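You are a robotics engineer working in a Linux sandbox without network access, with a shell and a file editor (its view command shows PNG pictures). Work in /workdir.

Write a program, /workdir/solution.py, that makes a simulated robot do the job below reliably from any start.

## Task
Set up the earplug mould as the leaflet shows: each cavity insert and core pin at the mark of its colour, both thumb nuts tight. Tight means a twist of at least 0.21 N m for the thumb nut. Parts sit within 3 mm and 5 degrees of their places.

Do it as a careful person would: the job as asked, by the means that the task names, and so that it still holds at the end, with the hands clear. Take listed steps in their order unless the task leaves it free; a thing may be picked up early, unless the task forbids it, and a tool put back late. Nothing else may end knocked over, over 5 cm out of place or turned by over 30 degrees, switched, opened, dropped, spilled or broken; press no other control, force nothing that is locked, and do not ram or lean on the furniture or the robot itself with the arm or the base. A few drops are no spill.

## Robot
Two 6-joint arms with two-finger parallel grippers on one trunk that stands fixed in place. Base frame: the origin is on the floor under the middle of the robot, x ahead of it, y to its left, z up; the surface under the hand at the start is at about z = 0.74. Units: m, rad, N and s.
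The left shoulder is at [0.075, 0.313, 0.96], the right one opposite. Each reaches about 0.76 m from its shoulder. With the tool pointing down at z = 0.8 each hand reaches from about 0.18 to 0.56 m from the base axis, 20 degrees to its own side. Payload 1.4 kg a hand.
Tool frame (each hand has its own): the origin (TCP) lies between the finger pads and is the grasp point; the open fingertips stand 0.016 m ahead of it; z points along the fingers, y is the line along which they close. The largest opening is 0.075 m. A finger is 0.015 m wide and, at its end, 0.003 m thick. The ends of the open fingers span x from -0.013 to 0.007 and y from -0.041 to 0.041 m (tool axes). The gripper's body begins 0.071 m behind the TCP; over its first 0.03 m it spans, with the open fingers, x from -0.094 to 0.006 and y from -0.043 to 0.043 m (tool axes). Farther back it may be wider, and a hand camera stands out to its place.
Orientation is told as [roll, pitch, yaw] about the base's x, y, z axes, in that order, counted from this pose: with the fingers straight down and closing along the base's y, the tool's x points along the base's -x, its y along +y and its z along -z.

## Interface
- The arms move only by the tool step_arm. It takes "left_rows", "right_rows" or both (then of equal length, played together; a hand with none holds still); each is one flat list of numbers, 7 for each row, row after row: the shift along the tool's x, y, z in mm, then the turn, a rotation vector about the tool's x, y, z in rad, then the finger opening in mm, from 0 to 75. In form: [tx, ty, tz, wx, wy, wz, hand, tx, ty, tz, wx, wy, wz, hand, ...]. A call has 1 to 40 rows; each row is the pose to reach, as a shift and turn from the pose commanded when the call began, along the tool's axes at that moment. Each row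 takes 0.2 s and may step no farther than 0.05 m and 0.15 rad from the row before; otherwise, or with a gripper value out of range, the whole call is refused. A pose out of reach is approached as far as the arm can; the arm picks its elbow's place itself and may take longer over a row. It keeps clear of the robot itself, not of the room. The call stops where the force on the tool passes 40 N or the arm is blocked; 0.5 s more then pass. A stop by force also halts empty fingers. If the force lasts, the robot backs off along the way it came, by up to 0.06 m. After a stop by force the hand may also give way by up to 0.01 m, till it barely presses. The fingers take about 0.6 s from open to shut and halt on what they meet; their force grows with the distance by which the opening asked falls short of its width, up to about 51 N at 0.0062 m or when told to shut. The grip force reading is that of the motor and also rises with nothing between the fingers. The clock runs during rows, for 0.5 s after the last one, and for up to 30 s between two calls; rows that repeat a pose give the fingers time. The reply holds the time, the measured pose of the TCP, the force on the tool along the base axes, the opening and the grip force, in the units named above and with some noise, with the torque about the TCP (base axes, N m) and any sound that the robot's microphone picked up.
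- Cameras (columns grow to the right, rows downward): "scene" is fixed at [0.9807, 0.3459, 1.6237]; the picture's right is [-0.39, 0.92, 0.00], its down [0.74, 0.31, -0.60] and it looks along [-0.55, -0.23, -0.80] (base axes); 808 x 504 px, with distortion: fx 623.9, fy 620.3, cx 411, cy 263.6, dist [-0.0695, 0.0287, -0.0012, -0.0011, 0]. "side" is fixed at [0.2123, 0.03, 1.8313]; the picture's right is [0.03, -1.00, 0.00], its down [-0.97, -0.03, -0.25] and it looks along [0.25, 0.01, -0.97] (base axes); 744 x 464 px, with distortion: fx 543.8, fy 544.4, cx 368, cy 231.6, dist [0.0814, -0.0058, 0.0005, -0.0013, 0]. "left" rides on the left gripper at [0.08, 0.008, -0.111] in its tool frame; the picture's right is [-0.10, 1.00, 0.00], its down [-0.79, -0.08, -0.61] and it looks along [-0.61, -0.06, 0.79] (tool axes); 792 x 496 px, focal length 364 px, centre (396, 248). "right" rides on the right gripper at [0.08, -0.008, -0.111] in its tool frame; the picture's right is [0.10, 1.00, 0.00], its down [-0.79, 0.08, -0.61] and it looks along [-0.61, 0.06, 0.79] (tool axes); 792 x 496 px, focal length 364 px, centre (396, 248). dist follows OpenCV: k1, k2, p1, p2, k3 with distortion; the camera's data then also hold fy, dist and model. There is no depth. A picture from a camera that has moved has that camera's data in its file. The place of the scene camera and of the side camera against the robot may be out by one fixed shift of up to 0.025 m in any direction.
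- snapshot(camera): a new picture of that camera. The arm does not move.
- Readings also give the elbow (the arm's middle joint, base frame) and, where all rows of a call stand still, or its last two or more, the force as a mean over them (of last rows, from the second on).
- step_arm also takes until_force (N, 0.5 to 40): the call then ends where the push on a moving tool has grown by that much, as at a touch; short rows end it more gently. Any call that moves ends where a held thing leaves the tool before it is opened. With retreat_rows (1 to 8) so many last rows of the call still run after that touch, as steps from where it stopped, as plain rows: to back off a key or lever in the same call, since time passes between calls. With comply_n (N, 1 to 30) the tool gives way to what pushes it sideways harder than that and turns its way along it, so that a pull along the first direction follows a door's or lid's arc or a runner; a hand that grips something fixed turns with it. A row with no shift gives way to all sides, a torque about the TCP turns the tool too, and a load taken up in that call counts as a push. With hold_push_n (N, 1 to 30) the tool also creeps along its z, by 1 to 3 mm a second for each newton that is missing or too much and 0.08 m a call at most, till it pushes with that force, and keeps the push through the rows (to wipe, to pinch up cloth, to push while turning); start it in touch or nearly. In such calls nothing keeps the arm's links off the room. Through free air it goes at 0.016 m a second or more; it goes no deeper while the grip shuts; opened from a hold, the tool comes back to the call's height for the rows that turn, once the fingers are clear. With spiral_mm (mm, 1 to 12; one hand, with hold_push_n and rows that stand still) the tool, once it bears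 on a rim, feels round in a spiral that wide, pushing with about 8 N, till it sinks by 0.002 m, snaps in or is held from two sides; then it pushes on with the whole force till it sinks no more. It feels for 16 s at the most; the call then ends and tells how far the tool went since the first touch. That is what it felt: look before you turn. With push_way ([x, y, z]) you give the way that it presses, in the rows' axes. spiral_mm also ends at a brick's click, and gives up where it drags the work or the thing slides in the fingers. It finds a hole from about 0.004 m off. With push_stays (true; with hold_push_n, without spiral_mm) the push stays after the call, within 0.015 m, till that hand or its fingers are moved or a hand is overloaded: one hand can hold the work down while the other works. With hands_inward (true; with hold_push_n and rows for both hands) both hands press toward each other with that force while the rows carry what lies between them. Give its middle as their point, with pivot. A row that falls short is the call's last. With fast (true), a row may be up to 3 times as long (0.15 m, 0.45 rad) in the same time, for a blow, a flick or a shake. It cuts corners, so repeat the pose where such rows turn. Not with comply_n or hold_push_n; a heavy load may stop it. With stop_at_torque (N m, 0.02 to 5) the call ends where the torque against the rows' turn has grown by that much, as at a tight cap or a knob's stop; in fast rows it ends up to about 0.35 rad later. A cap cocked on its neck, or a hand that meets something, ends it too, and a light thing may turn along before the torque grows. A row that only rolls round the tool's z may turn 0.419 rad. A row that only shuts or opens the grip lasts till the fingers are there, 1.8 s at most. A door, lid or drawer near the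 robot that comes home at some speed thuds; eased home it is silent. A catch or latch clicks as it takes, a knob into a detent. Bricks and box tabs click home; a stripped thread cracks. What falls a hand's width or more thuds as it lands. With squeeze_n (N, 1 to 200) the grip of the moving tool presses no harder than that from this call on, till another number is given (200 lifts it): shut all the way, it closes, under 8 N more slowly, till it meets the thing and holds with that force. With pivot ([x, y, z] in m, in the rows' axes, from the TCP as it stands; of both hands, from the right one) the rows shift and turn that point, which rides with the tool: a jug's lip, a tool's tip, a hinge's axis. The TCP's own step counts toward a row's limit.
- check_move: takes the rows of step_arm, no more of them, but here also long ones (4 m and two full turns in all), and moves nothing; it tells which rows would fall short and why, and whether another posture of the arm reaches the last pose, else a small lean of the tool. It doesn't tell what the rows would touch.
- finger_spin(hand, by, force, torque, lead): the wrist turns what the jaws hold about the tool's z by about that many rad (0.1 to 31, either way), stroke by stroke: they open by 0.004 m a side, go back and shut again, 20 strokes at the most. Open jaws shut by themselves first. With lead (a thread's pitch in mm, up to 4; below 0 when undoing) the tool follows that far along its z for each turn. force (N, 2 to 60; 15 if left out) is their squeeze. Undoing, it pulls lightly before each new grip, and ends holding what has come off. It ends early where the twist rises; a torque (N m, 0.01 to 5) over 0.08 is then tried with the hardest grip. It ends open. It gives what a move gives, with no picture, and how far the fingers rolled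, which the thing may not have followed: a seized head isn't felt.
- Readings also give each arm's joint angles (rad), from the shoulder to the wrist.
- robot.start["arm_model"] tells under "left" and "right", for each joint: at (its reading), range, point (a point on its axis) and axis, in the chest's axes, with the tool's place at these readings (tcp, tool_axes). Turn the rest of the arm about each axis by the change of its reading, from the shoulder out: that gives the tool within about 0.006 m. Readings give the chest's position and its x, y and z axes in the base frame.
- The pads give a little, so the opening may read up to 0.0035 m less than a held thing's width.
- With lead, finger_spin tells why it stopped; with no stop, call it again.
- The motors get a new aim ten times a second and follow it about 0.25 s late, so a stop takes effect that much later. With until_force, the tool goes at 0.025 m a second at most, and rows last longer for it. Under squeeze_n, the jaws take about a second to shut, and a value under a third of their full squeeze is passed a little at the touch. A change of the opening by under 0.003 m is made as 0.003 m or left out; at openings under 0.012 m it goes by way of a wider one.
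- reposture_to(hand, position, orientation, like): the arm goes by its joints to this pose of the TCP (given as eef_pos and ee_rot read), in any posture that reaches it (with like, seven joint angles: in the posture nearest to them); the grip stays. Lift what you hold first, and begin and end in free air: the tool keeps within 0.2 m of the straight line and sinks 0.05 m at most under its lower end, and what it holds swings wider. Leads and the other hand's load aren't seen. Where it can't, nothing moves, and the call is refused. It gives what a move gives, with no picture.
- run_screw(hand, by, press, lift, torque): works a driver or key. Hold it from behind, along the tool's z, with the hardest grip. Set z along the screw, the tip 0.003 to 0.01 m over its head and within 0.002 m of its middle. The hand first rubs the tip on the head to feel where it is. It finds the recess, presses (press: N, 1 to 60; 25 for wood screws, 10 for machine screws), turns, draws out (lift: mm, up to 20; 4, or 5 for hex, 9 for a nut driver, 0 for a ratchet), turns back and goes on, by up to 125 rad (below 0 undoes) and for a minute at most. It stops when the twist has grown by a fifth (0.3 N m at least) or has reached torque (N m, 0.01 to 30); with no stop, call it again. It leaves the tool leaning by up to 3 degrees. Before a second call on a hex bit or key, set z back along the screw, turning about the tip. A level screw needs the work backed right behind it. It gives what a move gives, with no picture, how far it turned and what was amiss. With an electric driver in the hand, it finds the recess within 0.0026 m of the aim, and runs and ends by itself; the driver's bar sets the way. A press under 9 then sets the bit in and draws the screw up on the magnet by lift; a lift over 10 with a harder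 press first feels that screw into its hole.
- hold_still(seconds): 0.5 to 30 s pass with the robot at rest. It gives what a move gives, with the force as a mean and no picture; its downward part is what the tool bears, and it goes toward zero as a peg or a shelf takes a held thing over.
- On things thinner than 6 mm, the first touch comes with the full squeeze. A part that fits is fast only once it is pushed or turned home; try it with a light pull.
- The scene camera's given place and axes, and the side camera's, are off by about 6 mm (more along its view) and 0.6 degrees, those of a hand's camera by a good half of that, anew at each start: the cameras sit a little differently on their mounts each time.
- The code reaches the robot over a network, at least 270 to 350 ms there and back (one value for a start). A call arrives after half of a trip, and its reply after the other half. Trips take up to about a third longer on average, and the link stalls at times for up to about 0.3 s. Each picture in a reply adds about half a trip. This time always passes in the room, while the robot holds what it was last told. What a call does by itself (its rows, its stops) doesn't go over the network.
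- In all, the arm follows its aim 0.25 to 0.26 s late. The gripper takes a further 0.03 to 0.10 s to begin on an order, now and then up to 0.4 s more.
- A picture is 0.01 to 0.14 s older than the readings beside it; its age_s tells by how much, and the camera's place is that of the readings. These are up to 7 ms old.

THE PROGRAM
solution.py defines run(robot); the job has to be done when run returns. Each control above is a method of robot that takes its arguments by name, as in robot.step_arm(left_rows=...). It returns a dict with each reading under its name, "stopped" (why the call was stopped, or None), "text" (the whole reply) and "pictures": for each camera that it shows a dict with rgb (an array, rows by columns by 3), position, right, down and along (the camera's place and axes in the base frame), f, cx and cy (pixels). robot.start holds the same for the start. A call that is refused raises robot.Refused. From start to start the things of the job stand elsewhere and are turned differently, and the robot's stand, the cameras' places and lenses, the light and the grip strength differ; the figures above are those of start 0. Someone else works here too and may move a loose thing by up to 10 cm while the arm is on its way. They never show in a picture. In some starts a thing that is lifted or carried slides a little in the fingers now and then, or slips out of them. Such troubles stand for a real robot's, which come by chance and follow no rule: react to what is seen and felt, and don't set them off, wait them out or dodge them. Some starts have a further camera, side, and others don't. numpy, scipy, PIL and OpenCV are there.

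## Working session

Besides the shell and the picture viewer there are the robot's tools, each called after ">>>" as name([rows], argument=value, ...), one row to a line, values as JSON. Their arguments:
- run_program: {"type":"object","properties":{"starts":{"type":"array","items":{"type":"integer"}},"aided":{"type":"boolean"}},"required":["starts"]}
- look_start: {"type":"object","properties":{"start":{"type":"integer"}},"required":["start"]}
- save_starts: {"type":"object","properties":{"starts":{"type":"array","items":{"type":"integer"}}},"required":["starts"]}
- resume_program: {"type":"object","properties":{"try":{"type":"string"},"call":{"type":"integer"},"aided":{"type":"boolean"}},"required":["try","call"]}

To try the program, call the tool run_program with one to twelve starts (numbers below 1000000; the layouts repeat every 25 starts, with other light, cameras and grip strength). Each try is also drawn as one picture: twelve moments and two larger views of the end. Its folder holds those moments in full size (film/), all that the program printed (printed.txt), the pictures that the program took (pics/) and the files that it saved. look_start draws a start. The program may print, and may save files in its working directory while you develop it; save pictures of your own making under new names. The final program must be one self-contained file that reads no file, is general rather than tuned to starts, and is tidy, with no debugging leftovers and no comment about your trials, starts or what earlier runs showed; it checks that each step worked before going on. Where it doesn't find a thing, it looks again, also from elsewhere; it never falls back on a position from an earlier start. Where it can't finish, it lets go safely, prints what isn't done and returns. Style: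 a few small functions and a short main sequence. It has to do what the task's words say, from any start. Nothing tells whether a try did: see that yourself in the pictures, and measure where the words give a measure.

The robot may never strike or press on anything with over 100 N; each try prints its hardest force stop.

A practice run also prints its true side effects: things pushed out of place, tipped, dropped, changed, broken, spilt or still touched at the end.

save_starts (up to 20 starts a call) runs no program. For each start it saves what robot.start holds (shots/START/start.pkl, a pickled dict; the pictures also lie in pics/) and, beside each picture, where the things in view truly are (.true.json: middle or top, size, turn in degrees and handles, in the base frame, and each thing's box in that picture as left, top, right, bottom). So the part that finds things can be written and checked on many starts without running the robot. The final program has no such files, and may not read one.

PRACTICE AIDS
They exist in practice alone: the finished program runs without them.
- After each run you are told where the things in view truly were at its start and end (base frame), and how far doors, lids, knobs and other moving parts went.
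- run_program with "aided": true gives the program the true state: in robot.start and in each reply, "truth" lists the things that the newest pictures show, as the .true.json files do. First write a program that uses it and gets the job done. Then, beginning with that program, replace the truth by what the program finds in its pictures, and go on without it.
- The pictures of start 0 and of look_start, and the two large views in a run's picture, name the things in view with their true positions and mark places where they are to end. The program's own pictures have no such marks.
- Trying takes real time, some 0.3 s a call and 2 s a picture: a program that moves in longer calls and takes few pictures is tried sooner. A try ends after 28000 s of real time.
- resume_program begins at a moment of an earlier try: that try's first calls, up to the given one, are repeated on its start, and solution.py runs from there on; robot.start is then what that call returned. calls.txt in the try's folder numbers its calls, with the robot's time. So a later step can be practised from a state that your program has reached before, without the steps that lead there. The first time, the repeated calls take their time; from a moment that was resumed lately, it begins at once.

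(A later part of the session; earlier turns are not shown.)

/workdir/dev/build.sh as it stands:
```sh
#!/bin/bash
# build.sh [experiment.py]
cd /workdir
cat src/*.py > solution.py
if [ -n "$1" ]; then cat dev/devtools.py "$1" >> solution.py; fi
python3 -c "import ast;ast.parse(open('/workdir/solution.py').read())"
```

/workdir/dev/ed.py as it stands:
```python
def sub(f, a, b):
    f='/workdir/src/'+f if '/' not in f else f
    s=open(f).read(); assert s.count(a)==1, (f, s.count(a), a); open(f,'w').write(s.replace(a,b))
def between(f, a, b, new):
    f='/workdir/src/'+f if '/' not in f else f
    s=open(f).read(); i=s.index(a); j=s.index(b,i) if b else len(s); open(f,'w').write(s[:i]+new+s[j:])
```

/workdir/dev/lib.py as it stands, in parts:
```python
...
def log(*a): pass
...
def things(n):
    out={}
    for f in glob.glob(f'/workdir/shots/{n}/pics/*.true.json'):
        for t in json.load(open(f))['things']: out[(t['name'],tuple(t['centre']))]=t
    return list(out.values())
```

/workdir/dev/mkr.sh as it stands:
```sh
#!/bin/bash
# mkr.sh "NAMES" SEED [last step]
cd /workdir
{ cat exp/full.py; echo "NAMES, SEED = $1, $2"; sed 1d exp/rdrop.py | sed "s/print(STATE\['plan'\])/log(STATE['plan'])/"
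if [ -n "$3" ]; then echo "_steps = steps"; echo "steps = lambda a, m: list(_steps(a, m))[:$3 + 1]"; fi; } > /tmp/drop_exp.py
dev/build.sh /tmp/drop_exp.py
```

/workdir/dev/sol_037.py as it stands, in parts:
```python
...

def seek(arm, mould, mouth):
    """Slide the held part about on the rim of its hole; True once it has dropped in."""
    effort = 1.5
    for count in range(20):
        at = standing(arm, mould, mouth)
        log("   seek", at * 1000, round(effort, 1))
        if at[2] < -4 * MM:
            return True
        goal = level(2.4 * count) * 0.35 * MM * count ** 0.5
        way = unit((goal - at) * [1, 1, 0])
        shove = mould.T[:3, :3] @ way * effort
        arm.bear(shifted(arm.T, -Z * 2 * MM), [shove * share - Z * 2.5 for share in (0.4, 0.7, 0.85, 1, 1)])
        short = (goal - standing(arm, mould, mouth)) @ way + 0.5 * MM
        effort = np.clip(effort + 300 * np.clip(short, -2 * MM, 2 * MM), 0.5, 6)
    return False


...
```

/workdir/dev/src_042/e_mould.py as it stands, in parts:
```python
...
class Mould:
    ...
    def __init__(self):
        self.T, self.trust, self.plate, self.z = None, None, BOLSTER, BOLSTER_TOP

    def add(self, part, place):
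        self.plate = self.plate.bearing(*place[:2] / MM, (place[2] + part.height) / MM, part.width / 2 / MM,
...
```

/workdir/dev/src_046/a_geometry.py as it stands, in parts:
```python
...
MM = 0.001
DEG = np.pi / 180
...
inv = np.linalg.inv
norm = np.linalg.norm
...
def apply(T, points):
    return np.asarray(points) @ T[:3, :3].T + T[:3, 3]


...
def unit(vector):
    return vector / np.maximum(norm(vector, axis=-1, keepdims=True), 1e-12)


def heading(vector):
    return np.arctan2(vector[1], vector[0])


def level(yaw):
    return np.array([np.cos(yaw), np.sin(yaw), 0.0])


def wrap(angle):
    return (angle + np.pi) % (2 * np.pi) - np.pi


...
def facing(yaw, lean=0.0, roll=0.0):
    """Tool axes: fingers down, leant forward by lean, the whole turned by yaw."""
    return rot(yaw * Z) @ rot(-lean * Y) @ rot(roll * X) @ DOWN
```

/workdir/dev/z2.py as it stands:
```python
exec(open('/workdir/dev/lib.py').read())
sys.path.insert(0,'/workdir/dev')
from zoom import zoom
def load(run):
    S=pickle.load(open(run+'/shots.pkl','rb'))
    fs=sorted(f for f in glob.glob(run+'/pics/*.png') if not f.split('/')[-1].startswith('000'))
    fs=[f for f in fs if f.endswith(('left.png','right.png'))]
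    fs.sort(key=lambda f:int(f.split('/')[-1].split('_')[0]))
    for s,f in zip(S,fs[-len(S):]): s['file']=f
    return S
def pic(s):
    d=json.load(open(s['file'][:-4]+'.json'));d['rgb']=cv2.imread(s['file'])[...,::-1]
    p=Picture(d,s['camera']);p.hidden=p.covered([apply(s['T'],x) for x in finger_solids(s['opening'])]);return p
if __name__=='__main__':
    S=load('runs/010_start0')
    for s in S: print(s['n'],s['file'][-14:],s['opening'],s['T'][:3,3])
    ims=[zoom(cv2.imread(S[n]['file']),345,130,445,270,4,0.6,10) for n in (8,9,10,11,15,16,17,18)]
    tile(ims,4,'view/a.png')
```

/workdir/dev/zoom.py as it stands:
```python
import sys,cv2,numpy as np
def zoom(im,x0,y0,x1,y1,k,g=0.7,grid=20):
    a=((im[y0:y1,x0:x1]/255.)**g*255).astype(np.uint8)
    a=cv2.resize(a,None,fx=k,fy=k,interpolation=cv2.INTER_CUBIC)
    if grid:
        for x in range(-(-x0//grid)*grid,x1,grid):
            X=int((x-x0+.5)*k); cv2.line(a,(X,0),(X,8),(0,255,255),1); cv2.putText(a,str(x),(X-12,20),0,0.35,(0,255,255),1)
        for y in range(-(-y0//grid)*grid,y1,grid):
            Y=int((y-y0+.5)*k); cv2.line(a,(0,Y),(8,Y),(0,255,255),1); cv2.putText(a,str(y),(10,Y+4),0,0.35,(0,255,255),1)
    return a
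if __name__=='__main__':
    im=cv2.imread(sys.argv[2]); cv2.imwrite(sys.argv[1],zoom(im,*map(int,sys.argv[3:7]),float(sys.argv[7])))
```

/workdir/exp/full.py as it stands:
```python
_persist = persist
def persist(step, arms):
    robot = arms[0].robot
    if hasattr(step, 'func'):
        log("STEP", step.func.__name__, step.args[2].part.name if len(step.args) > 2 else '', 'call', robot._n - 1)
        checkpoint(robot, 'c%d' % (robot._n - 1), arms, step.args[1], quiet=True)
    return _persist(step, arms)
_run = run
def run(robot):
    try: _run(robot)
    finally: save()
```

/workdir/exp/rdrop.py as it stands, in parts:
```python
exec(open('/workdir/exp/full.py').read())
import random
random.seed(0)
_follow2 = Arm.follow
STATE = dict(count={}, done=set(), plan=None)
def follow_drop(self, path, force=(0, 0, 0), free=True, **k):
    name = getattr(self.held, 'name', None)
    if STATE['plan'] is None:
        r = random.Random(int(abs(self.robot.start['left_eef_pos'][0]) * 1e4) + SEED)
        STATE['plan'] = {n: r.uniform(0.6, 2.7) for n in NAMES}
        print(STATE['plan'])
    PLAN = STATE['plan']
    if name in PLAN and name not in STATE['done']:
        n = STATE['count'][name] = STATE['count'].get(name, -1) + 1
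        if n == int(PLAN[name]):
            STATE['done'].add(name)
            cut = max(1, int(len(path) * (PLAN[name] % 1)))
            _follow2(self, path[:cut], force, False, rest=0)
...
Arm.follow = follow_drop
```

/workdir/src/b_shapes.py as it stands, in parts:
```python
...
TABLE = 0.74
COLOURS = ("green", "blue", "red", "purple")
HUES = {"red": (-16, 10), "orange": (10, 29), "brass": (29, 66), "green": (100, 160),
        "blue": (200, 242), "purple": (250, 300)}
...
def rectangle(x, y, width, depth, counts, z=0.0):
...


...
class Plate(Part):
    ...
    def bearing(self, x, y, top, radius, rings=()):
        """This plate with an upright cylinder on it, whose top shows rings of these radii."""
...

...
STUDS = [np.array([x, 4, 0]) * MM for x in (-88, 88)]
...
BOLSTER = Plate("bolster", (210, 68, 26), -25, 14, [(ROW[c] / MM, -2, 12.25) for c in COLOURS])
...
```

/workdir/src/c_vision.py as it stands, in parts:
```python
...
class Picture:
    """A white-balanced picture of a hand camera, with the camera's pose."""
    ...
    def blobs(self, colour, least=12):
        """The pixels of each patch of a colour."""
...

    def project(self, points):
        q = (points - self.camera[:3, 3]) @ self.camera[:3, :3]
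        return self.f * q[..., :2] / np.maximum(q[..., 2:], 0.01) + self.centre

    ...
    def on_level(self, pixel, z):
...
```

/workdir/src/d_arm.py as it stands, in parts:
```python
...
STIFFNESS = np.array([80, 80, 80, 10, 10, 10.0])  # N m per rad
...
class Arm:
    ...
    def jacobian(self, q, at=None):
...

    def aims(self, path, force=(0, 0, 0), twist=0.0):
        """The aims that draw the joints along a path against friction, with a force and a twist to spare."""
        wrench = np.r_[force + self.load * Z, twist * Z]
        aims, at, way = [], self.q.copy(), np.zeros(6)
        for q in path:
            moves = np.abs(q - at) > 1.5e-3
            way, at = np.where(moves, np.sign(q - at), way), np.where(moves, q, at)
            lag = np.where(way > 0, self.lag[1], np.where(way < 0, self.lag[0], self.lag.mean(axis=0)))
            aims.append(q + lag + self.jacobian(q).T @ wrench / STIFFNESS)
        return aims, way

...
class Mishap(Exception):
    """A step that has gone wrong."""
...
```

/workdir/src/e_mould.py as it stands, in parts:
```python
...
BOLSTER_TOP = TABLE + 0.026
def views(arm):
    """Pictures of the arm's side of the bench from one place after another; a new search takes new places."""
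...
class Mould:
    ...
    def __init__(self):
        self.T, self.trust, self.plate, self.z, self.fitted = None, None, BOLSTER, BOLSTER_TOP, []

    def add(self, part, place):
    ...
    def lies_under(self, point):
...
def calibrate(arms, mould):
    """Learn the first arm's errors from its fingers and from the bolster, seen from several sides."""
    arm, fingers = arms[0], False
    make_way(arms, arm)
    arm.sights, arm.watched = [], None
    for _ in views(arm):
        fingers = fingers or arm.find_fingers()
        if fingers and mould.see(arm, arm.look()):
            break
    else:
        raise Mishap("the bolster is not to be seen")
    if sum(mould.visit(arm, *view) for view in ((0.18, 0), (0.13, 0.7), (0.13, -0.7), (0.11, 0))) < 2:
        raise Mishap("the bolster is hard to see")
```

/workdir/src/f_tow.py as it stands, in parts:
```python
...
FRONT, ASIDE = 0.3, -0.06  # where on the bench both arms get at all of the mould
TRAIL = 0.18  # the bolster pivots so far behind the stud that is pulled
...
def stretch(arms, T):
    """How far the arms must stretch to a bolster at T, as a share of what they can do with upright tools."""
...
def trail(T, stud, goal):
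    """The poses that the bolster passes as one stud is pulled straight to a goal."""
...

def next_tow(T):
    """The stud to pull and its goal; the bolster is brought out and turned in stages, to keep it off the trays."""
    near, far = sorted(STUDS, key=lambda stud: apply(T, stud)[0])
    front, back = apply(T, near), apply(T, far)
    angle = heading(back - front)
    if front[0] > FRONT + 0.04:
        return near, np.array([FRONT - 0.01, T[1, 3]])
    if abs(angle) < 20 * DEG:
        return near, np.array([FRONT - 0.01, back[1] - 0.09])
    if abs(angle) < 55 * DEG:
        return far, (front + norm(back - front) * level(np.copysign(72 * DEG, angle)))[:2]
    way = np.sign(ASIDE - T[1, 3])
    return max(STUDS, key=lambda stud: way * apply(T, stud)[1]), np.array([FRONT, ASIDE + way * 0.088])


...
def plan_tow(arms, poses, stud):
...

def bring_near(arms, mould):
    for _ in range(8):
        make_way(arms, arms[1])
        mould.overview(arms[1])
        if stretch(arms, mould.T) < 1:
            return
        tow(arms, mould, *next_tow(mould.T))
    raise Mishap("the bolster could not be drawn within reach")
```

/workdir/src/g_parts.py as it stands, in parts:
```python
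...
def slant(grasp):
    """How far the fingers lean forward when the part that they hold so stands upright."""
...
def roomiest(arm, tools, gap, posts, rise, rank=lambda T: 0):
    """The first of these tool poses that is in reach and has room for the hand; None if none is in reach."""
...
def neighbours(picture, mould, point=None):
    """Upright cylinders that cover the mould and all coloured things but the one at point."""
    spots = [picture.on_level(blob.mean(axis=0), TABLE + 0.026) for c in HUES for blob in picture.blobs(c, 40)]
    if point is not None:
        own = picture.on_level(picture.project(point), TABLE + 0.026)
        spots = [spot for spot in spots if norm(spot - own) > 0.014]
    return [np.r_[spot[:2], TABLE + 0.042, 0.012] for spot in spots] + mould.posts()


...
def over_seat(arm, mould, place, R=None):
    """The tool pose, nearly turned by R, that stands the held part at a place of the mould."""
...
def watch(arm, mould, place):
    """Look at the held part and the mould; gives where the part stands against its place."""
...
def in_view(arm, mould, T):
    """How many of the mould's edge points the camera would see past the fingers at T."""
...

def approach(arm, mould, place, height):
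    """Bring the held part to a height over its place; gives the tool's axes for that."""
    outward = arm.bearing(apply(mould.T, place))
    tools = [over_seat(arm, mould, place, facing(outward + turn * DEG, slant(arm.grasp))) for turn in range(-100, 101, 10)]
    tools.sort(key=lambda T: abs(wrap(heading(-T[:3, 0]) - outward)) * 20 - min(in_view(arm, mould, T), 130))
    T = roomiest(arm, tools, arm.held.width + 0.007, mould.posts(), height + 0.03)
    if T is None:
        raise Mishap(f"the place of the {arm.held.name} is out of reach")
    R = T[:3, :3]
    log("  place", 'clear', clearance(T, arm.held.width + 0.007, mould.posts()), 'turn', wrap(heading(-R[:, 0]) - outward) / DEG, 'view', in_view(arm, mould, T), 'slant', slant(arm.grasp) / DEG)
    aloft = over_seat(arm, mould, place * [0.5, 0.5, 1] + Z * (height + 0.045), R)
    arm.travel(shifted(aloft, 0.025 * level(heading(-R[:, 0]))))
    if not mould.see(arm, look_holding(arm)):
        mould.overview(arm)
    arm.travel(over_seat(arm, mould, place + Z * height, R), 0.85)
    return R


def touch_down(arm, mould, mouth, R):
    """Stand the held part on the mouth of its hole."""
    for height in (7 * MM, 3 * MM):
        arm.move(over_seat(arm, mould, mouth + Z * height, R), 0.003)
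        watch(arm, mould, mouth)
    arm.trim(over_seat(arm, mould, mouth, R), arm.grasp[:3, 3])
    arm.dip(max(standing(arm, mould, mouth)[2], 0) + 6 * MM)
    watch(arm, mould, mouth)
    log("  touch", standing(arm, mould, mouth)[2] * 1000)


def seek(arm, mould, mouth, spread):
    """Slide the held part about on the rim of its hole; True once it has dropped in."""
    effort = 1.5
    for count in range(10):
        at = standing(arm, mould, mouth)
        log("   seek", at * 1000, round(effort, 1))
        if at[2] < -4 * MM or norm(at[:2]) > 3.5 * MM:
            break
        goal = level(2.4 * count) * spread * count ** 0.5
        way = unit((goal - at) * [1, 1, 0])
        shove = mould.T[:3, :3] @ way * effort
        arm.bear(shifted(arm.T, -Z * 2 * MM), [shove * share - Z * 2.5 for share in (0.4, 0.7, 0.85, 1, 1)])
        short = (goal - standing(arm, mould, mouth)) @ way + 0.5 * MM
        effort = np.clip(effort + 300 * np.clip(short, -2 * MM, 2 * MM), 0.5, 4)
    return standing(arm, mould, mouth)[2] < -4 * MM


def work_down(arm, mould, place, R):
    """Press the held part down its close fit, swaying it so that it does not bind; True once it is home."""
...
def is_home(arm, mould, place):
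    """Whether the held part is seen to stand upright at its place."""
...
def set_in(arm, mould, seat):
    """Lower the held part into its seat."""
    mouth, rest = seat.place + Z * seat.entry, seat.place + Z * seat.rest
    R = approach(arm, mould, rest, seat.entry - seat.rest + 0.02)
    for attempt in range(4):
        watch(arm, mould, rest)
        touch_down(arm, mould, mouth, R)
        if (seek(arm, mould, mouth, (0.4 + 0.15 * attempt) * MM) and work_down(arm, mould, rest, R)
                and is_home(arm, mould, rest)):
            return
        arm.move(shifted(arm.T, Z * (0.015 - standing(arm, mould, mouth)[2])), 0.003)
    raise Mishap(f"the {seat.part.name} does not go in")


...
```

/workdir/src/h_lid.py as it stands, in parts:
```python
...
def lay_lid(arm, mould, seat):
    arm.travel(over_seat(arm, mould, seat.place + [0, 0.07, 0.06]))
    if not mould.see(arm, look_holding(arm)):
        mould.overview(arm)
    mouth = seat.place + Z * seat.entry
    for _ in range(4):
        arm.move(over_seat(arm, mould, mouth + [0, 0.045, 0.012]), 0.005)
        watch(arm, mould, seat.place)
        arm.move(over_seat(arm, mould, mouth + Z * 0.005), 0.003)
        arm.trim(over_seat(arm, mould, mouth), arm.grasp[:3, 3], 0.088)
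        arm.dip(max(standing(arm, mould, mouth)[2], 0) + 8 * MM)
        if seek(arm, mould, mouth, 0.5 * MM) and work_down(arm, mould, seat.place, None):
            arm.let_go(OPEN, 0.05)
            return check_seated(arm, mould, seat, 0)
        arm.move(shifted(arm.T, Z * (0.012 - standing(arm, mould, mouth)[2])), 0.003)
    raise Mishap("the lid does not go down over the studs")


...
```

View /workdir/view/a.png

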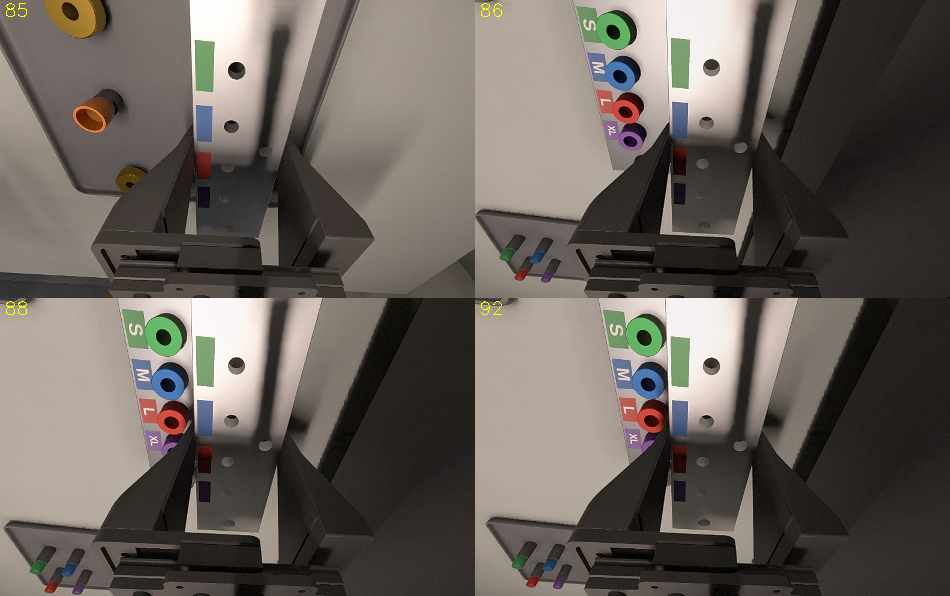

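```bash
cd /workdir; cat > dev/towsim5.py <<'E'
__name__='x'
exec(open('/workdir/dev/towsim2.py').read())
RE=rectangle(0,0,210,68,(16,6))[:,:3]
def make(D2=0.09,TH=0.06,A2=55,SW=80,S=-15,D1=0.0):
    def f(T,lane):
        near, far = sorted(STUDS, key=lambda stud: apply(T, stud)[0])
        front, back = apply(T, near), apply(T, far)
        angle = heading(back - front)
        if front[0] > FRONT + 0.04: return near, np.array([FRONT - 0.01, lane-D1]),1
        side = 1 if angle > S*DEG else -1
        if abs(angle) < A2*DEG:
            if side*(front[1]-lane) > -TH: return near, np.array([FRONT - 0.01, lane-side*D2]),2
            return far, (front + norm(back - front) * level(side*SW * DEG))[:2],3
        way = np.sign(ASIDE - T[1, 3])
        return max(STUDS, key=lambda stud: way * apply(T, stud)[1]), np.array([FRONT, ASIDE + way * 0.088]),4
    return f
def noisy(f,N=12):
    global TRAIL
    rng=np.random.default_rng(0); res=[]; bad=[]; ends=[]
    for i,(arms,T0,trays) in enumerate(L):
      if len(trays)<2: continue
      for rep in range(N):
        mid=np.mean([t[1,3] for t in trays])+rng.uniform(-.012,.012)
        T=T0; clear=[1,1];minx=1;n=0
        for k in range(8):
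            if stretch(arms,T)<1: break
            stud,goal,stage=f(T,mid); TRAIL=rng.uniform(0.16,0.28)
            way=unit(goal-apply(T,stud)[:2]); goal=goal-way*rng.uniform(-0.003,0.015)+rng.uniform(-0.004,0.004,2)
            ps=trail(T,stud,goal);n+=1
            P=np.vstack([apply(B,RE) for B in ps[::2]+ps[-1:]])
            for j,tr in enumerate(trays):
                c=(np.abs(apply(inv(tr),P)[:,:2]).max(axis=1)-.11).min(); clear[j]=min(clear[j],c)
                if c<0.0: bad.append((i,stage,j))
            minx=min(minx,P[:,0].min()); T=B=ps[-1]
        res.append((clear[0]*1000,clear[1]*1000,minx*1000,n))
    res=np.array(res); c=res[:,:2].min(axis=1)
    import collections
    print('insert',np.percentile(res[:,0],[0,3,10]).round(),'plate',np.percentile(res[:,1],[0,3,10]).round(),'touch',(c<0).mean().round(3),'minx',res[:,2].min().round(),'tows',np.bincount(res[:,3].astype(int)),dict(collections.Counter(bad)))
for kw in eval(sys.argv[1]):
    print(kw,end=' '); noisy(make(**kw))
E
time python3 dev/towsim5.py "[{},dict(D2=.08,TH=.05),dict(D2=.1,TH=.07),dict(SW=72),dict(A2=45),dict(S=-5),dict(S=-25),dict(D1=.02)]"; python3 - <<'E'
__name__='x'
exec(open('/workdir/dev/towsim2.py').read())
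for i,(a,T,tr) in enumerate(L):
    print(i,(T[:2,3]*1000).round(),round(heading(T[:3,0])/DEG),[((t[:2,3]*1000).round().tolist(),round(heading(t[:3,0])/DEG)) for t in tr], round((tr[0][1,3]-tr[-1][1,3])*1000-220), round((T[1,3]-np.mean([t[1,3] for t in tr]))*1000))
E
```

```text
{} insert [ 2. 10. 26.] plate [-16.   7.  17.] touch 0.021 minx 153.0 tows [  0  14   5  60 187  22] {(7, 1, 1): 6}
{'D2': 0.08, 'TH': 0.05} insert [ 2. 12. 26.] plate [-19.   5.  20.] touch 0.028 minx 153.0 tows [  0  13   8  37 208  22] {(7, 1, 1): 8}
{'D2': 0.1, 'TH': 0.07} insert [ 1. 11. 26.] plate [-17.   5.  15.] touch 0.021 minx 156.0 tows [  0  13   9  77 173  16] {(7, 1, 1): 6}
{'SW': 72} insert [-2. 11. 26.] plate [-19.   5.  14.] touch 0.028 minx 173.0 tows [  0  14   6  38 178  52] {(4, 1, 0): 2, (7, 1, 1): 5, (17, 4, 1): 1}
{'A2': 45} insert [ 1. 11. 26.] plate [-17.   3.  18.] touch 0.028 minx 174.0 tows [  0  12   6  68 202] {(7, 1, 1): 7, (22, 4, 1): 1}
{'S': -5} insert [ 1. 11. 26.] plate [-24.   3.  20.] touch 0.017 minx 174.0 tows [  0  12   2  88 182   4] {(7, 1, 1): 5}
{'S': -25} insert [ 2. 10. 26.] plate [-16.   6.  18.] touch 0.021 minx 159.0 tows [  0  14   5  62 179  28] {(7, 1, 1): 6}
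{'D1': 0.02} insert [ 9. 15. 26.] plate [-24.   1.  16.] touch 0.024 minx 155.0 tows [  0  14   4  63 180  27] {(7, 1, 1): 6, (7, 2, 1): 2, (22, 1, 1): 1, (22, 2, 1): 1}
0 [492.  81.] -145 [([514.0, 313.0], -96), ([516.0, -144.0], -92)] 237 -4
1 [470. -13.] 40 [([513.0, 240.0], -86), ([519.0, -243.0], -91)] 263 -11
2 [542. -19.] -12 [([504.0, 229.0], -92), ([518.0, -240.0], -91)] 249 -14
3 [462. -29.] -126 [([516.0, 235.0], -95), ([520.0, -265.0], -90)] 280 -14
4 [548.  47.] -97 [([520.0, 285.0], -90), ([520.0, -215.0], -90)] 280 12
5 [499. -23.] 4 [([518.0, 208.0], -89), ([507.0, -260.0], -80)] 248 3
6 [490.  -7.] 172 [([503.0, 224.0], -79), ([511.0, -256.0], -85)] 260 9
7 [462. -18.] -76 [([521.0, 223.0], -88), ([504.0, -255.0], -90)] 258 -2
8 [505. -93.] -16 [([509.0, 120.0], -83), ([483.0, -354.0], -91)] 254 24
9 [488.  33.] 48 [([505.0, 265.0], -92), ([509.0, -221.0], -99)] 266 11
10 [504.  21.] 151 [([516.0, 255.0], -93), ([514.0, -211.0], -95)] 246 -1
11 [560.  91.] -174 [([508.0, 291.0], -91), ([500.0, -213.0], -94)] 284 52
12 [535.  -5.] 25 [([514.0, 257.0], -94), ([513.0, -217.0], -87)] 254 -25
13 [530. -50.] 165 [([512.0, 161.0], -96), ([513.0, -314.0], -86)] 255 26
14 [556.  39.] 168 [([504.0, 312.0], -90), ([517.0, -152.0], -89)] 244 -41
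15 [545.  64.] 32 [([500.0, 276.0], -89), ([520.0, -215.0], -90)] 271 33
16 [547.  83.] -60 [([505.0, 333.0], -93), ([520.0, -165.0], -90)] 278 -1
17 [526.  44.] 144 [([520.0, 285.0], -90), ([470.0, -188.0], -87)] 253 -4
18 [506.  28.] -179 [([514.0, 271.0], -94), ([482.0, -190.0], -90)] 241 -13
19 [549.  36.] 3 [([516.0, 344.0], -96), ([520.0, -165.0], -90)] 289 -53
20 [473.  -6.] -175 [([518.0, 227.0], -88), ([491.0, -243.0], -91)] 250 2
21 [498. 105.] 37 [([504.0, 332.0], -90), ([511.0, -163.0], -85)] 275 20
22 [534.  92.] 98 [([520.0, 335.0], -90), ([501.0, -159.0], -85)] 274 4
23 [540. 124.] 7 [([557.0, 307.0], -88), ([567.0, -162.0], -87)] 249 52
24 [491.  79.] -150 [([516.0, 320.0], -91)] -220 -241
real	0m5.510s
user	0m5.392s
sys	0m0.169s
```

```bash
cd /workdir; sed -i 's/D1=0.0):/D1=0.0,C=0.0,K=0.0):/; s/np.array(\[FRONT - 0.01, lane-D1\]),1/np.array([FRONT - 0.01, lane-D1+np.clip(front[1]-lane,-C,C)-K*np.sin(angle)]),1/' dev/towsim5.py; python3 dev/towsim5.py "[dict(A2=48,S=-8,C=c,K=k) for c,k in ((0,0),(.03,0),(.06,0),(0,.02),(0,.04),(0,.06))]+[dict(A2=48,S=0,K=.04),dict(A2=48,S=0,K=.04,SW=76),dict(A2=52,S=0,K=.04,SW=76)]"
```

```text
{'A2': 48, 'S': -8, 'C': 0, 'K': 0} insert [ 4. 11. 26.] plate [-17.   1.  17.] touch 0.028 minx 181.0 tows [  0  13   7  76 191   1] {(7, 1, 1): 7, (22, 4, 1): 1}
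{'A2': 48, 'S': -8, 'C': 0.03, 'K': 0} insert [12. 17. 26.] plate [-2.  6. 21.] touch 0.003 minx 181.0 tows [  0  13   6  76 192   1] {(7, 1, 1): 1}
{'A2': 48, 'S': -8, 'C': 0.06, 'K': 0} insert [19. 20. 24.] plate [-2. 11. 19.] touch 0.003 minx 168.0 tows [  0  20   9 103 154   2] {(17, 4, 1): 1}
{'A2': 48, 'S': -8, 'C': 0, 'K': 0.02} insert [ 9. 15. 26.] plate [-10.   4.  20.] touch 0.003 minx 181.0 tows [  0  14   4  77 192   1] {(7, 1, 1): 1}
{'A2': 48, 'S': -8, 'C': 0, 'K': 0.04} insert [15. 18. 26.] plate [-0.  6. 21.] touch 0.003 minx 181.0 tows [  0  12   7  77 191   1] {(22, 4, 1): 1}
{'A2': 48, 'S': -8, 'C': 0, 'K': 0.06} insert [19. 21. 26.] plate [-0. 15. 20.] touch 0.003 minx 181.0 tows [  0  12  10  90 176] {(17, 4, 1): 1}
{'A2': 48, 'S': 0, 'K': 0.04} insert [15. 18. 23.] plate [-2. 14. 22.] touch 0.014 minx 187.0 tows [  0  11  14  93 170] {(17, 4, 1): 4}
{'A2': 48, 'S': 0, 'K': 0.04, 'SW': 76} insert [13. 18. 22.] plate [-5.  9. 18.] touch 0.01 minx 194.0 tows [  0  12  12  78 186] {(17, 4, 1): 3}
{'A2': 52, 'S': 0, 'K': 0.04, 'SW': 76} insert [13. 18. 22.] plate [-5.  9. 18.] touch 0.01 minx 194.0 tows [  0  12  12  79 184   1] {(17, 4, 1): 3}
```

```bash
cd /workdir; cat dev/fr2.py | head -20; cat > dev/lane.py <<'E'
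exec(open('/workdir/dev/lib.py').read())
import re
from PIL import Image
for run in sorted(sum((glob.glob(f'runs/{p}*') for p in sys.argv[1:]),[])):
    n=int(run.split('start')[1])%25; th=things(n); S=pickle.load(open(run+'/shots.pkl','rb')); L=open(run+'/log.txt').read()
    trays=[t['centre'][1] for t in th if 'tray' in t['name']]; b=[t for t in th if 'bolster' in t['name']][0]['centre']
    ks=[int(re.search(r'\[(\d+)\] STEP fit_part green insert',L).group(1))+1,int(re.search(r'\[(\d+)\] STEP fit_lid',L).group(1))+2]
    out={}
    for k in ks:
        s=S[k]; f=glob.glob(f"{run}/pics/{s['call']:03d}_{s['side']}.png") or glob.glob(f"{run}/pics/{s['call']+1:03d}_{s['side']}.png")
        pic=Picture(dict(rgb=np.array(Image.open(f[0]).convert('RGB')),f=364,cx=396,cy=248),s['camera'])
        for c in HUES:
            for blob in pic.blobs(c,40):
                p=pic.on_level(blob.mean(axis=0),TABLE+.026)
                if .3<p[0]<.62 and not np.all(np.abs(apply(inv(s['mould'][0]),p)[:2])<(.12,.05)): out.setdefault(c,[]).append(p[1])
    res=[]
    for cs in (HUES,COLOURS):
        ys=np.sort(np.clip([y for c in cs for y in out.get(c,[])]+[-1,1],b[1]-.24,b[1]+.24)); i=np.diff(ys).argmax()
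        res.append((round((ys[i:i+2].mean()-np.mean(trays))*1000),round(np.diff(ys)[i]*1000)))
    print(run[5:],res,end=' | ')
E
python3 dev/lane.py 045 046 048 053
```

```text
# replay find_rounds on the pictures of plans; compare with the logged results
__name__='x'
exec(open('/workdir/dev/z2.py').read())
import re
PARTS={p.name:p for p in [*INSERTS.values(),*PINS.values(),NUT,NOZZLE]}
bad=tot=0;t0=time.time()
for run in sorted(sum((glob.glob(f'runs/{p}*') for p in sys.argv[1:]),[])):
    S=load(run); L=open(run+'/log.txt').read().split('\n')
    for i,l in enumerate(L):
        m=re.match(r'\[(\d+)\]   plan ([a-z ]+) \[(.*?)\] \[(.*?)\]',l)
        if not m: continue
        n=int(m.group(1)); part=PARTS[m.group(2)]; p0=np.array(m.group(3).split(),float)/1000; a0=unit(np.array(m.group(4).split(),float))
        nxt=next((x for x in L[i:] if ' near ' in x),None)
        if nxt is None: continue
        v=np.array(re.findall(r'-?\d+\.\d*',nxt.split('[',2)[2]),float); p1,a1=v[:3]/1000,unit(v[3:6])
        likely=np.eye(3)
        for k in (n,n+1):
            F=find_rounds(pic(S[k]),part,likely,[(TABLE+0.004,on_bench)]); F=[T for T in F if norm(apply(T,part.middle)[:2]-p0[:2])<0.03]; tot+=1
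            if not F or angle_between(F[0][:3,2],a1)>10*DEG: bad+=1; print(run[5:],k,part.name,'far' if k==n else 'near',F and F[0][:3,2].round(2),'was',a0.round(2),a1.round(2))
            if F: likely=F[0][:3,:3]Traceback (most recent call last):
  File "/workdir/dev/lane.py", line 11, in <module>
    pic=Picture(dict(rgb=np.array(Image.open(f[0]).convert('RGB')),f=364,cx=396,cy=248),s['camera'])
                                             ~^^^
IndexError: list index out of range
```

```bash
cd /workdir; cat dev/z2.py | head -20
```

```text
exec(open('/workdir/dev/lib.py').read())
sys.path.insert(0,'/workdir/dev')
from zoom import zoom
def load(run):
    S=pickle.load(open(run+'/shots.pkl','rb'))
    fs=sorted(f for f in glob.glob(run+'/pics/*.png') if not f.split('/')[-1].startswith('000'))
    fs=[f for f in fs if f.endswith(('left.png','right.png'))]
    fs.sort(key=lambda f:int(f.split('/')[-1].split('_')[0]))
    for s,f in zip(S,fs[-len(S):]): s['file']=f
    return S
def pic(s):
    d=json.load(open(s['file'][:-4]+'.json'));d['rgb']=cv2.imread(s['file'])[...,::-1]
    p=Picture(d,s['camera']);p.hidden=p.covered([apply(s['T'],x) for x in finger_solids(s['opening'])]);return p
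if __name__=='__main__':
    S=load('runs/010_start0')
    for s in S: print(s['n'],s['file'][-14:],s['opening'],s['T'][:3,3])
    ims=[zoom(cv2.imread(S[n]['file']),345,130,445,270,4,0.6,10) for n in (8,9,10,11,15,16,17,18)]
    tile(ims,4,'view/a.png')
```

```bash
cd /workdir; python3 - <<'E'
s=open('dev/lane.py').read()
s=s.replace("exec(open('/workdir/dev/lib.py').read())","__name__='x'\nexec(open('/workdir/dev/z2.py').read())").replace("S=pickle.load(open(run+'/shots.pkl','rb'))","S=load(run)")
import re
s=re.sub(r"; f=glob.*\n.*\n","; P=pic(s)\n",s).replace("pic.blobs","P.blobs").replace("pic.on_level","P.on_level")
open('dev/lane.py','w').write(s)
E
python3 dev/lane.py 045 046 048 053
```

```text
045_start36 [(12, 355), (0, 377)] | 045_start39 [(2, 336), (-7, 354)] | 045_start40 [(1, 340), (-13, 369)] | 045_start41 [(6, 353), (-7, 381)] | 045_start42 [(-16, 371), (-20, 379)] | 045_start43 [(-12, 340), (-21, 359)] | 046_start44 [(4, 365), (-9, 392)] | 046_start45 [(13, 316), (-2, 347)] | 046_start46 [(8, 358), (-3, 379)] | 046_start54 [(6, 349), (-8, 378)] | 046_start67 [(2, 332), (-10, 355)] | 048_start47 [(-9, 373), (-15, 385)] | 048_start48 [(-4, 324), (-15, 346)] | 048_start49 [(-224, 327), (-230, 341)] | 048_start50 [(8, 314), (-7, 343)] | 048_start51 [(5, 326), (-11, 358)] | 048_start52 [(-4, 324), (-15, 345)] | 048_start53 [(11, 351), (-5, 383)] | 048_start55 [(-4, 326), (-13, 345)] | 048_start56 [(4, 324), (-8, 348)] | 048_start57 [(6, 322), (-10, 353)] | 053_start62 [(13, 330), (1, 354)] | 053_start63 [(6, 336), (-7, 363)] | 053_start64 [(11, 323), (1, 343)] | 053_start65 [(21, 375), (6, 404)] | 053_start66 [(11, 349), (-2, 375)] | 053_start68 [(0, 318), (-15, 347)] | 053_start69 [(4, 365), (-9, 392)] | 053_start70 [(12, 317), (-3, 348)] | 
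```

```bash
cd /workdir; cp -r src dev/src_053; python3 - <<'E'
exec(open('dev/ed.py').read())
sub('c_vision','''    def project(self, points):''','''    def spots(self):
        """About where the coloured things are that stand on the bench."""
        return [self.on_level(blob.mean(axis=0), TABLE + 0.026) for c in HUES for blob in self.blobs(c, 40)]

    def project(self, points):''')
sub('g_parts','''    spots = [picture.on_level(blob.mean(axis=0), TABLE + 0.026) for c in HUES for blob in picture.blobs(c, 40)]
''','''    spots = picture.spots()
''')
sub('e_mould','''        self.T, self.trust, self.plate, self.z, self.fitted = None, None, BOLSTER, BOLSTER_TOP, []
''','''        self.T, self.trust, self.plate, self.z = None, None, BOLSTER, BOLSTER_TOP
        self.fitted, self.around = [], []
''')
sub('e_mould','''        raise Mishap("the bolster is hard to see")
''','''        raise Mishap("the bolster is hard to see")
    mould.around += [spot for spot in next(views(arm)).spots() if not mould.lies_under(spot)]
''')
between('f_tow','def next_tow(T):','    way = np.sign(ASIDE','''def free_lane(mould):
    """Where the widest lane runs between the things to either side of the bolster."""
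    edges = [y for x, y, _ in mould.around if FRONT < x < 0.62] + [-1, 1]
    edges = np.sort(np.clip(edges, mould.T[1, 3] - 0.25, mould.T[1, 3] + 0.25))
    widest = np.diff(edges).argmax()
    return edges[widest:widest + 2].mean()


def next_tow(T, lane):
    """The stud to pull and its goal; the bolster is brought out and turned in stages, to keep it off the trays."""
    near, far = sorted(STUDS, key=lambda stud: apply(T, stud)[0])
    front, back = apply(T, near), apply(T, far)
    angle = heading(back - front)
    side = 1 if angle > -8 * DEG else -1
    if front[0] > FRONT + 0.04:
        return near, np.array([FRONT - 0.01, np.clip(front[1], lane - 0.05, lane + 0.05)])
    if abs(angle) < 48 * DEG:
        if side * (lane - front[1]) < 0.06:
            return near, np.array([FRONT - 0.01, lane - side * 0.09])
        return far, (front + norm(back - front) * level(side * 80 * DEG))[:2]
''')
sub('f_tow','''def bring_near(arms, mould):
    for _ in range(8):''','''def bring_near(arms, mould):
    lane = free_lane(mould)
    log("lane", lane)
    for _ in range(8):''')
sub('f_tow','next_tow(mould.T))','next_tow(mould.T, lane))')
between('g_parts','def approach(arm, mould, place, height):','    T = roomiest(arm, tools, arm.held.width + 0.007','''def approach(arm, mould, seat):
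    """Bring the held part over its seat, turned for a better view at each new try; gives the tool's axes."""
    place, height = seat.place + Z * seat.rest, seat.entry - seat.rest + 0.02
    outward = arm.bearing(apply(mould.T, place))
    axes = [facing(outward + turn * DEG, slant(arm.grasp)) for turn in range(-100, 101, 10)]
    tools = sorted((over_seat(arm, mould, place, R) for R in axes), key=lambda T: (
        20 * abs(wrap(heading(-T[:3, 0]) - outward)) - min(in_view(arm, mould, T), 80 + 50 * seat.tries)))
''')
between('g_parts','''    mouth, rest = seat.place + Z * seat.entry, seat.place + Z * seat.rest''','''        touch_down(arm, mould, mouth, R)''','''    rest, R = seat.place + Z * seat.rest, approach(arm, mould, seat)
    for attempt in range(4):
        mouth = seat.place + Z * seat.entry + level(120 * DEG * attempt) * 0.8 * MM * (attempt > 0)
        watch(arm, mould, rest)
''')
sub('g_parts','seek(arm, mould, mouth, (0.4 + 0.15 * attempt) * MM) and work_down(arm, mould, rest, R)\n                and is_home(arm, mould, rest)):','seek(arm, mould, mouth) and work_down(arm, mould, rest, R) and is_home(arm, mould, rest):')
sub('g_parts','        if (seek(','        if seek(')
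sub('g_parts','def seek(arm, mould, mouth, spread):','def seek(arm, mould, mouth):')
sub('g_parts','level(2.4 * count) * spread * count ** 0.5','level(2.4 * count) * 0.45 * MM * count ** 0.5')
sub('h_lid','seek(arm, mould, mouth, 0.5 * MM)','seek(arm, mould, mouth)')
sub('d_arm','''    def aims(self, path, force=(0, 0, 0), twist=0.0):
        """The aims that draw the joints along a path against friction, with a force and a twist to spare."""
        wrench = np.r_[force + self.load * Z, twist * Z]
''','''    def aims(self, path, force=(0, 0, 0)):
        """The aims that draw the joints along a path against friction, with a force to spare."""
''')
sub('d_arm','self.jacobian(q).T @ wrench / STIFFNESS','(force + self.load * Z) @ self.jacobian(q)[:3] / STIFFNESS')
E
diff -r dev/src_053 src | grep '^[<>]' | wc -l; sed -n '/^def next_tow/,/^def on_collar/p' src/f_tow.py; sed -n '/^def approach/,/^def touch_down/p;/^def set_in/,/^def sight_in/p' src/g_parts.py
cat > exp/tow.py <<'E'
exec_full = None
_steps = steps
steps = lambda a, m: list(_steps(a, m))[:3]
E
cat exp/full.py exp/tow.py > /tmp/t.py; dev/build.sh /tmp/t.py
```

```text
0
def next_tow(T):
    """The stud to pull and its goal; the bolster is brought out and turned in stages, to keep it off the trays."""
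    near, far = sorted(STUDS, key=lambda stud: apply(T, stud)[0])
    front, back = apply(T, near), apply(T, far)
    angle = heading(back - front)
    if front[0] > FRONT + 0.04:
        return near, np.array([FRONT - 0.01, T[1, 3]])
    if abs(angle) < 20 * DEG:
        return near, np.array([FRONT - 0.01, back[1] - 0.09])
    if abs(angle) < 55 * DEG:
        return far, (front + norm(back - front) * level(np.copysign(72 * DEG, angle)))[:2]
    way = np.sign(ASIDE - T[1, 3])
    return max(STUDS, key=lambda stud: way * apply(T, stud)[1]), np.array([FRONT, ASIDE + way * 0.088])


def on_collar(T, stud, turn, lean):
def approach(arm, mould, place, height):
    """Bring the held part to a height over its place; gives the tool's axes for that."""
    outward = arm.bearing(apply(mould.T, place))
    tools = [over_seat(arm, mould, place, facing(outward + turn * DEG, slant(arm.grasp))) for turn in range(-100, 101, 10)]
    tools.sort(key=lambda T: abs(wrap(heading(-T[:3, 0]) - outward)) * 20 - min(in_view(arm, mould, T), 130))
    T = roomiest(arm, tools, arm.held.width + 0.007, mould.posts(), height + 0.03)
    if T is None:
        raise Mishap(f"the place of the {arm.held.name} is out of reach")
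    R = T[:3, :3]
    log("  place", 'clear', clearance(T, arm.held.width + 0.007, mould.posts()), 'turn', wrap(heading(-R[:, 0]) - outward) / DEG, 'view', in_view(arm, mould, T), 'slant', slant(arm.grasp) / DEG)
    aloft = over_seat(arm, mould, place * [0.5, 0.5, 1] + Z * (height + 0.045), R)
    arm.travel(shifted(aloft, 0.025 * level(heading(-R[:, 0]))))
    if not mould.see(arm, look_holding(arm)):
        mould.overview(arm)
    arm.travel(over_seat(arm, mould, place + Z * height, R), 0.85)
    return R


def touch_down(arm, mould, mouth, R):
def set_in(arm, mould, seat):
    """Lower the held part into its seat."""
    mouth, rest = seat.place + Z * seat.entry, seat.place + Z * seat.rest
    R = approach(arm, mould, rest, seat.entry - seat.rest + 0.02)
    for attempt in range(4):
        watch(arm, mould, rest)
        touch_down(arm, mould, mouth, R)
        if (seek(arm, mould, mouth, (0.4 + 0.15 * attempt) * MM) and work_down(arm, mould, rest, R)
                and is_home(arm, mould, rest)):
            return
        arm.move(shifted(arm.T, Z * (0.015 - standing(arm, mould, mouth)[2])), 0.003)
    raise Mishap(f"the {seat.part.name} does not go in")


def sight_in(arm, mould, seat, heights):Traceback (most recent call last):
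  File "<stdin>", line 2, in <module>
  File "<string>", line 3, in sub
FileNotFoundError: [Errno 2] No such file or directory: '/workdir/src/c_vision'
```

```bash
cd /workdir; cat dev/ed.py; python3 - <<'E'
exec(open('dev/ed.py').read())
sub('c_vision.py','''    def project(self, points):''','''    def spots(self):
        """About where the coloured things are that stand on the bench."""
        return [self.on_level(blob.mean(axis=0), TABLE + 0.026) for c in HUES for blob in self.blobs(c, 40)]

    def project(self, points):''')
sub('g_parts.py','''    spots = [picture.on_level(blob.mean(axis=0), TABLE + 0.026) for c in HUES for blob in picture.blobs(c, 40)]
''','''    spots = picture.spots()
''')
sub('e_mould.py','''        self.T, self.trust, self.plate, self.z, self.fitted = None, None, BOLSTER, BOLSTER_TOP, []
''','''        self.T, self.trust, self.plate, self.z = None, None, BOLSTER, BOLSTER_TOP
        self.fitted, self.around = [], []
''')
sub('e_mould.py','''        raise Mishap("the bolster is hard to see")
''','''        raise Mishap("the bolster is hard to see")
    mould.around += [spot for spot in next(views(arm)).spots() if not mould.lies_under(spot)]
''')
between('f_tow.py','def next_tow(T):','    way = np.sign(ASIDE','''def free_lane(mould):
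    """Where the widest lane runs between the things to either side of the bolster."""
    edges = [y for x, y, _ in mould.around if FRONT < x < 0.62] + [-1, 1]
    edges = np.sort(np.clip(edges, mould.T[1, 3] - 0.25, mould.T[1, 3] + 0.25))
    widest = np.diff(edges).argmax()
    return edges[widest:widest + 2].mean()


def next_tow(T, lane):
    """The stud to pull and its goal; the bolster is brought out and turned in stages, to keep it off the trays."""
    near, far = sorted(STUDS, key=lambda stud: apply(T, stud)[0])
    front, back = apply(T, near), apply(T, far)
    angle = heading(back - front)
    side = 1 if angle > -8 * DEG else -1
    if front[0] > FRONT + 0.04:
        return near, np.array([FRONT - 0.01, np.clip(front[1], lane - 0.05, lane + 0.05)])
    if abs(angle) < 48 * DEG:
        if side * (lane - front[1]) < 0.06:
            return near, np.array([FRONT - 0.01, lane - side * 0.09])
        return far, (front + norm(back - front) * level(side * 80 * DEG))[:2]
''')
sub('f_tow.py','''def bring_near(arms, mould):
    for _ in range(8):''','''def bring_near(arms, mould):
    lane = free_lane(mould)
    log("lane", lane)
    for _ in range(8):''')
sub('f_tow.py','next_tow(mould.T))','next_tow(mould.T, lane))')
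between('g_parts.py','def approach(arm, mould, place, height):','    T = roomiest(arm, tools, arm.held.width + 0.007','''def approach(arm, mould, seat):
    """Bring the held part over its seat, turned for a better view at each new try; gives the tool's axes."""
    place, height = seat.place + Z * seat.rest, seat.entry - seat.rest + 0.02
    outward = arm.bearing(apply(mould.T, place))
    axes = [facing(outward + turn * DEG, slant(arm.grasp)) for turn in range(-100, 101, 10)]
    tools = sorted((over_seat(arm, mould, place, R) for R in axes), key=lambda T: (
        20 * abs(wrap(heading(-T[:3, 0]) - outward)) - min(in_view(arm, mould, T), 80 + 50 * seat.tries)))
''')
between('g_parts.py','''    mouth, rest = seat.place + Z * seat.entry, seat.place + Z * seat.rest''','''        touch_down(arm, mould, mouth, R)''','''    rest, R = seat.place + Z * seat.rest, approach(arm, mould, seat)
    for attempt in range(4):
        mouth = seat.place + Z * seat.entry + level(120 * DEG * attempt) * 0.8 * MM * (attempt > 0)
        watch(arm, mould, rest)
''')
sub('g_parts.py','(seek(arm, mould, mouth, (0.4 + 0.15 * attempt) * MM) and work_down(arm, mould, rest, R)\n                and is_home(arm, mould, rest)):','seek(arm, mould, mouth) and work_down(arm, mould, rest, R) and is_home(arm, mould, rest):')
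sub('g_parts.py','def seek(arm, mould, mouth, spread):','def seek(arm, mould, mouth):')
sub('g_parts.py','level(2.4 * count) * spread * count ** 0.5','level(2.4 * count) * 0.45 * MM * count ** 0.5')
sub('h_lid.py','seek(arm, mould, mouth, 0.5 * MM)','seek(arm, mould, mouth)')
sub('d_arm.py','''    def aims(self, path, force=(0, 0, 0), twist=0.0):
        """The aims that draw the joints along a path against friction, with a force and a twist to spare."""
        wrench = np.r_[force + self.load * Z, twist * Z]
''','''    def aims(self, path, force=(0, 0, 0)):
        """The aims that draw the joints along a path against friction, with a force to spare."""
''')
sub('d_arm.py','self.jacobian(q).T @ wrench / STIFFNESS','(force + self.load * Z) @ self.jacobian(q)[:3] / STIFFNESS')
E
diff -r dev/src_053 src | grep '^>' | cut -c1-130 | tail -48
cat exp/full.py exp/tow.py > /tmp/t.py; dev/build.sh /tmp/t.py
```

```text
def sub(f, a, b):
    f='/workdir/src/'+f if '/' not in f else f
    s=open(f).read(); assert s.count(a)==1, (f, s.count(a), a); open(f,'w').write(s.replace(a,b))
def between(f, a, b, new):
    f='/workdir/src/'+f if '/' not in f else f
    s=open(f).read(); i=s.index(a); j=s.index(b,i) if b else len(s); open(f,'w').write(s[:i]+new+s[j:])
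>     def spots(self):
>         """About where the coloured things are that stand on the bench."""
>         return [self.on_level(blob.mean(axis=0), TABLE + 0.026) for c in HUES for blob in self.blobs(c, 40)]
> 
>     def aims(self, path, force=(0, 0, 0)):
>         """The aims that draw the joints along a path against friction, with a force to spare."""
>             aims.append(q + lag + (force + self.load * Z) @ self.jacobian(q)[:3] / STIFFNESS)
>         self.T, self.trust, self.plate, self.z = None, None, BOLSTER, BOLSTER_TOP
>         self.fitted, self.around = [], []
>     mould.around += [spot for spot in next(views(arm)).spots() if not mould.lies_under(spot)]
> def free_lane(mould):
>     """Where the widest lane runs between the things to either side of the bolster."""
>     edges = [y for x, y, _ in mould.around if FRONT < x < 0.62] + [-1, 1]
>     edges = np.sort(np.clip(edges, mould.T[1, 3] - 0.25, mould.T[1, 3] + 0.25))
>     widest = np.diff(edges).argmax()
>     return edges[widest:widest + 2].mean()
> 
> 
> def next_tow(T, lane):
>     side = 1 if angle > -8 * DEG else -1
>         return near, np.array([FRONT - 0.01, np.clip(front[1], lane - 0.05, lane + 0.05)])
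>     if abs(angle) < 48 * DEG:
>         if side * (lane - front[1]) < 0.06:
>             return near, np.array([FRONT - 0.01, lane - side * 0.09])
>         return far, (front + norm(back - front) * level(side * 80 * DEG))[:2]
>     lane = free_lane(mould)
>     log("lane", lane)
>         tow(arms, mould, *next_tow(mould.T, lane))
>     spots = picture.spots()
> def approach(arm, mould, seat):
>     """Bring the held part over its seat, turned for a better view at each new try; gives the tool's axes."""
>     place, height = seat.place + Z * seat.rest, seat.entry - seat.rest + 0.02
>     axes = [facing(outward + turn * DEG, slant(arm.grasp)) for turn in range(-100, 101, 10)]
>     tools = sorted((over_seat(arm, mould, place, R) for R in axes), key=lambda T: (
>         20 * abs(wrap(heading(-T[:3, 0]) - outward)) - min(in_view(arm, mould, T), 80 + 50 * seat.tries)))
> def seek(arm, mould, mouth):
>         goal = level(2.4 * count) * 0.45 * MM * count ** 0.5
>     rest, R = seat.place + Z * seat.rest, approach(arm, mould, seat)
>         mouth = seat.place + Z * seat.entry + level(120 * DEG * attempt) * 0.8 * MM * (attempt > 0)
>         if seek(arm, mould, mouth) and work_down(arm, mould, rest, R) and is_home(arm, mould, rest):
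>         if seek(arm, mould, mouth) and work_down(arm, mould, seat.place, None):
```

```bash
cd /workdir; cat > /tmp/chk.py <<'E'
__name__='x'
exec(open('/workdir/dev/towsim2.py').read())
for i,(arms,T,trays) in enumerate(L):
    lane=np.mean([t[1,3] for t in trays]) if len(trays)==2 else T[1,3]; out=[]
    for k in range(8):
        if stretch(arms,T)<1: break
        stud,goal=next_tow(T,lane); ps=trail(T,stud,goal)
        try: arm,yaw,lean=plan_tow(arms,ps,stud); out.append(arm.side[0]+str(lean))
        except Mishap: out.append('STUCK')
        T=ps[-1]
    print(i,' '.join(out),(T[:2,3]*1000).round().astype(int),round(heading(T[:3,0])/DEG),end=' | ')
E
python3 /tmp/chk.py; dev/mkr.sh "['lid','nozzle','red pin']" 1
```

```text
0 l5 l5 l5 r5 [298 -60] -92 | 1 r5 r5 r5 r5 [311 -61] 86 | 2 l10 l5 r5 [302  -8] 75 | 3 r5 r5 r5 [296 -16] -103 | 4 l30 r5 l5 r5 [301 -60] -93 | 5 r5 r5 r5 [303 -29] 76 | 6 l5 l5 r5 [295 -17] -104 | 7 l5 [363 -16] -32 | 8 r5 [377 -82] -7 | 9 r5 r5 l5 r5 [309 -60] 86 | 10 l5 l5 l5 r5 [298 -60] 94 | 11 l5 l5 l5 r5 [301 -60] -93 | 12 r5 r5 r10 r5 [309 -60] 87 | 13 r5 r5 [ 361 -114] -146 | 14 l5 l5 l5 r5 [298 -60] -91 | 15 l10 l5 l5 r5 [309 -60] 87 | 16 l5 l5 l5 r5 [293 -60] -88 | 17 l5 l5 l5 r5 [300 -60] 93 | 18 l5 l5 l5 r5 [300 -60] -93 | 19 l5 l5 l5 r5 [305 -60] 89 | 20 r5 r5 r5 [295  -9] -104 | 21 l5 l5 l5 r5 [307 -60] 88 | 22 l5 l5 l5 r5 [302 -60] 91 | 23 l5 l5 l5 r5 [308 -60] 88 | 24 l5 l5 l5 r5 [299 -60] -92 | 
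```

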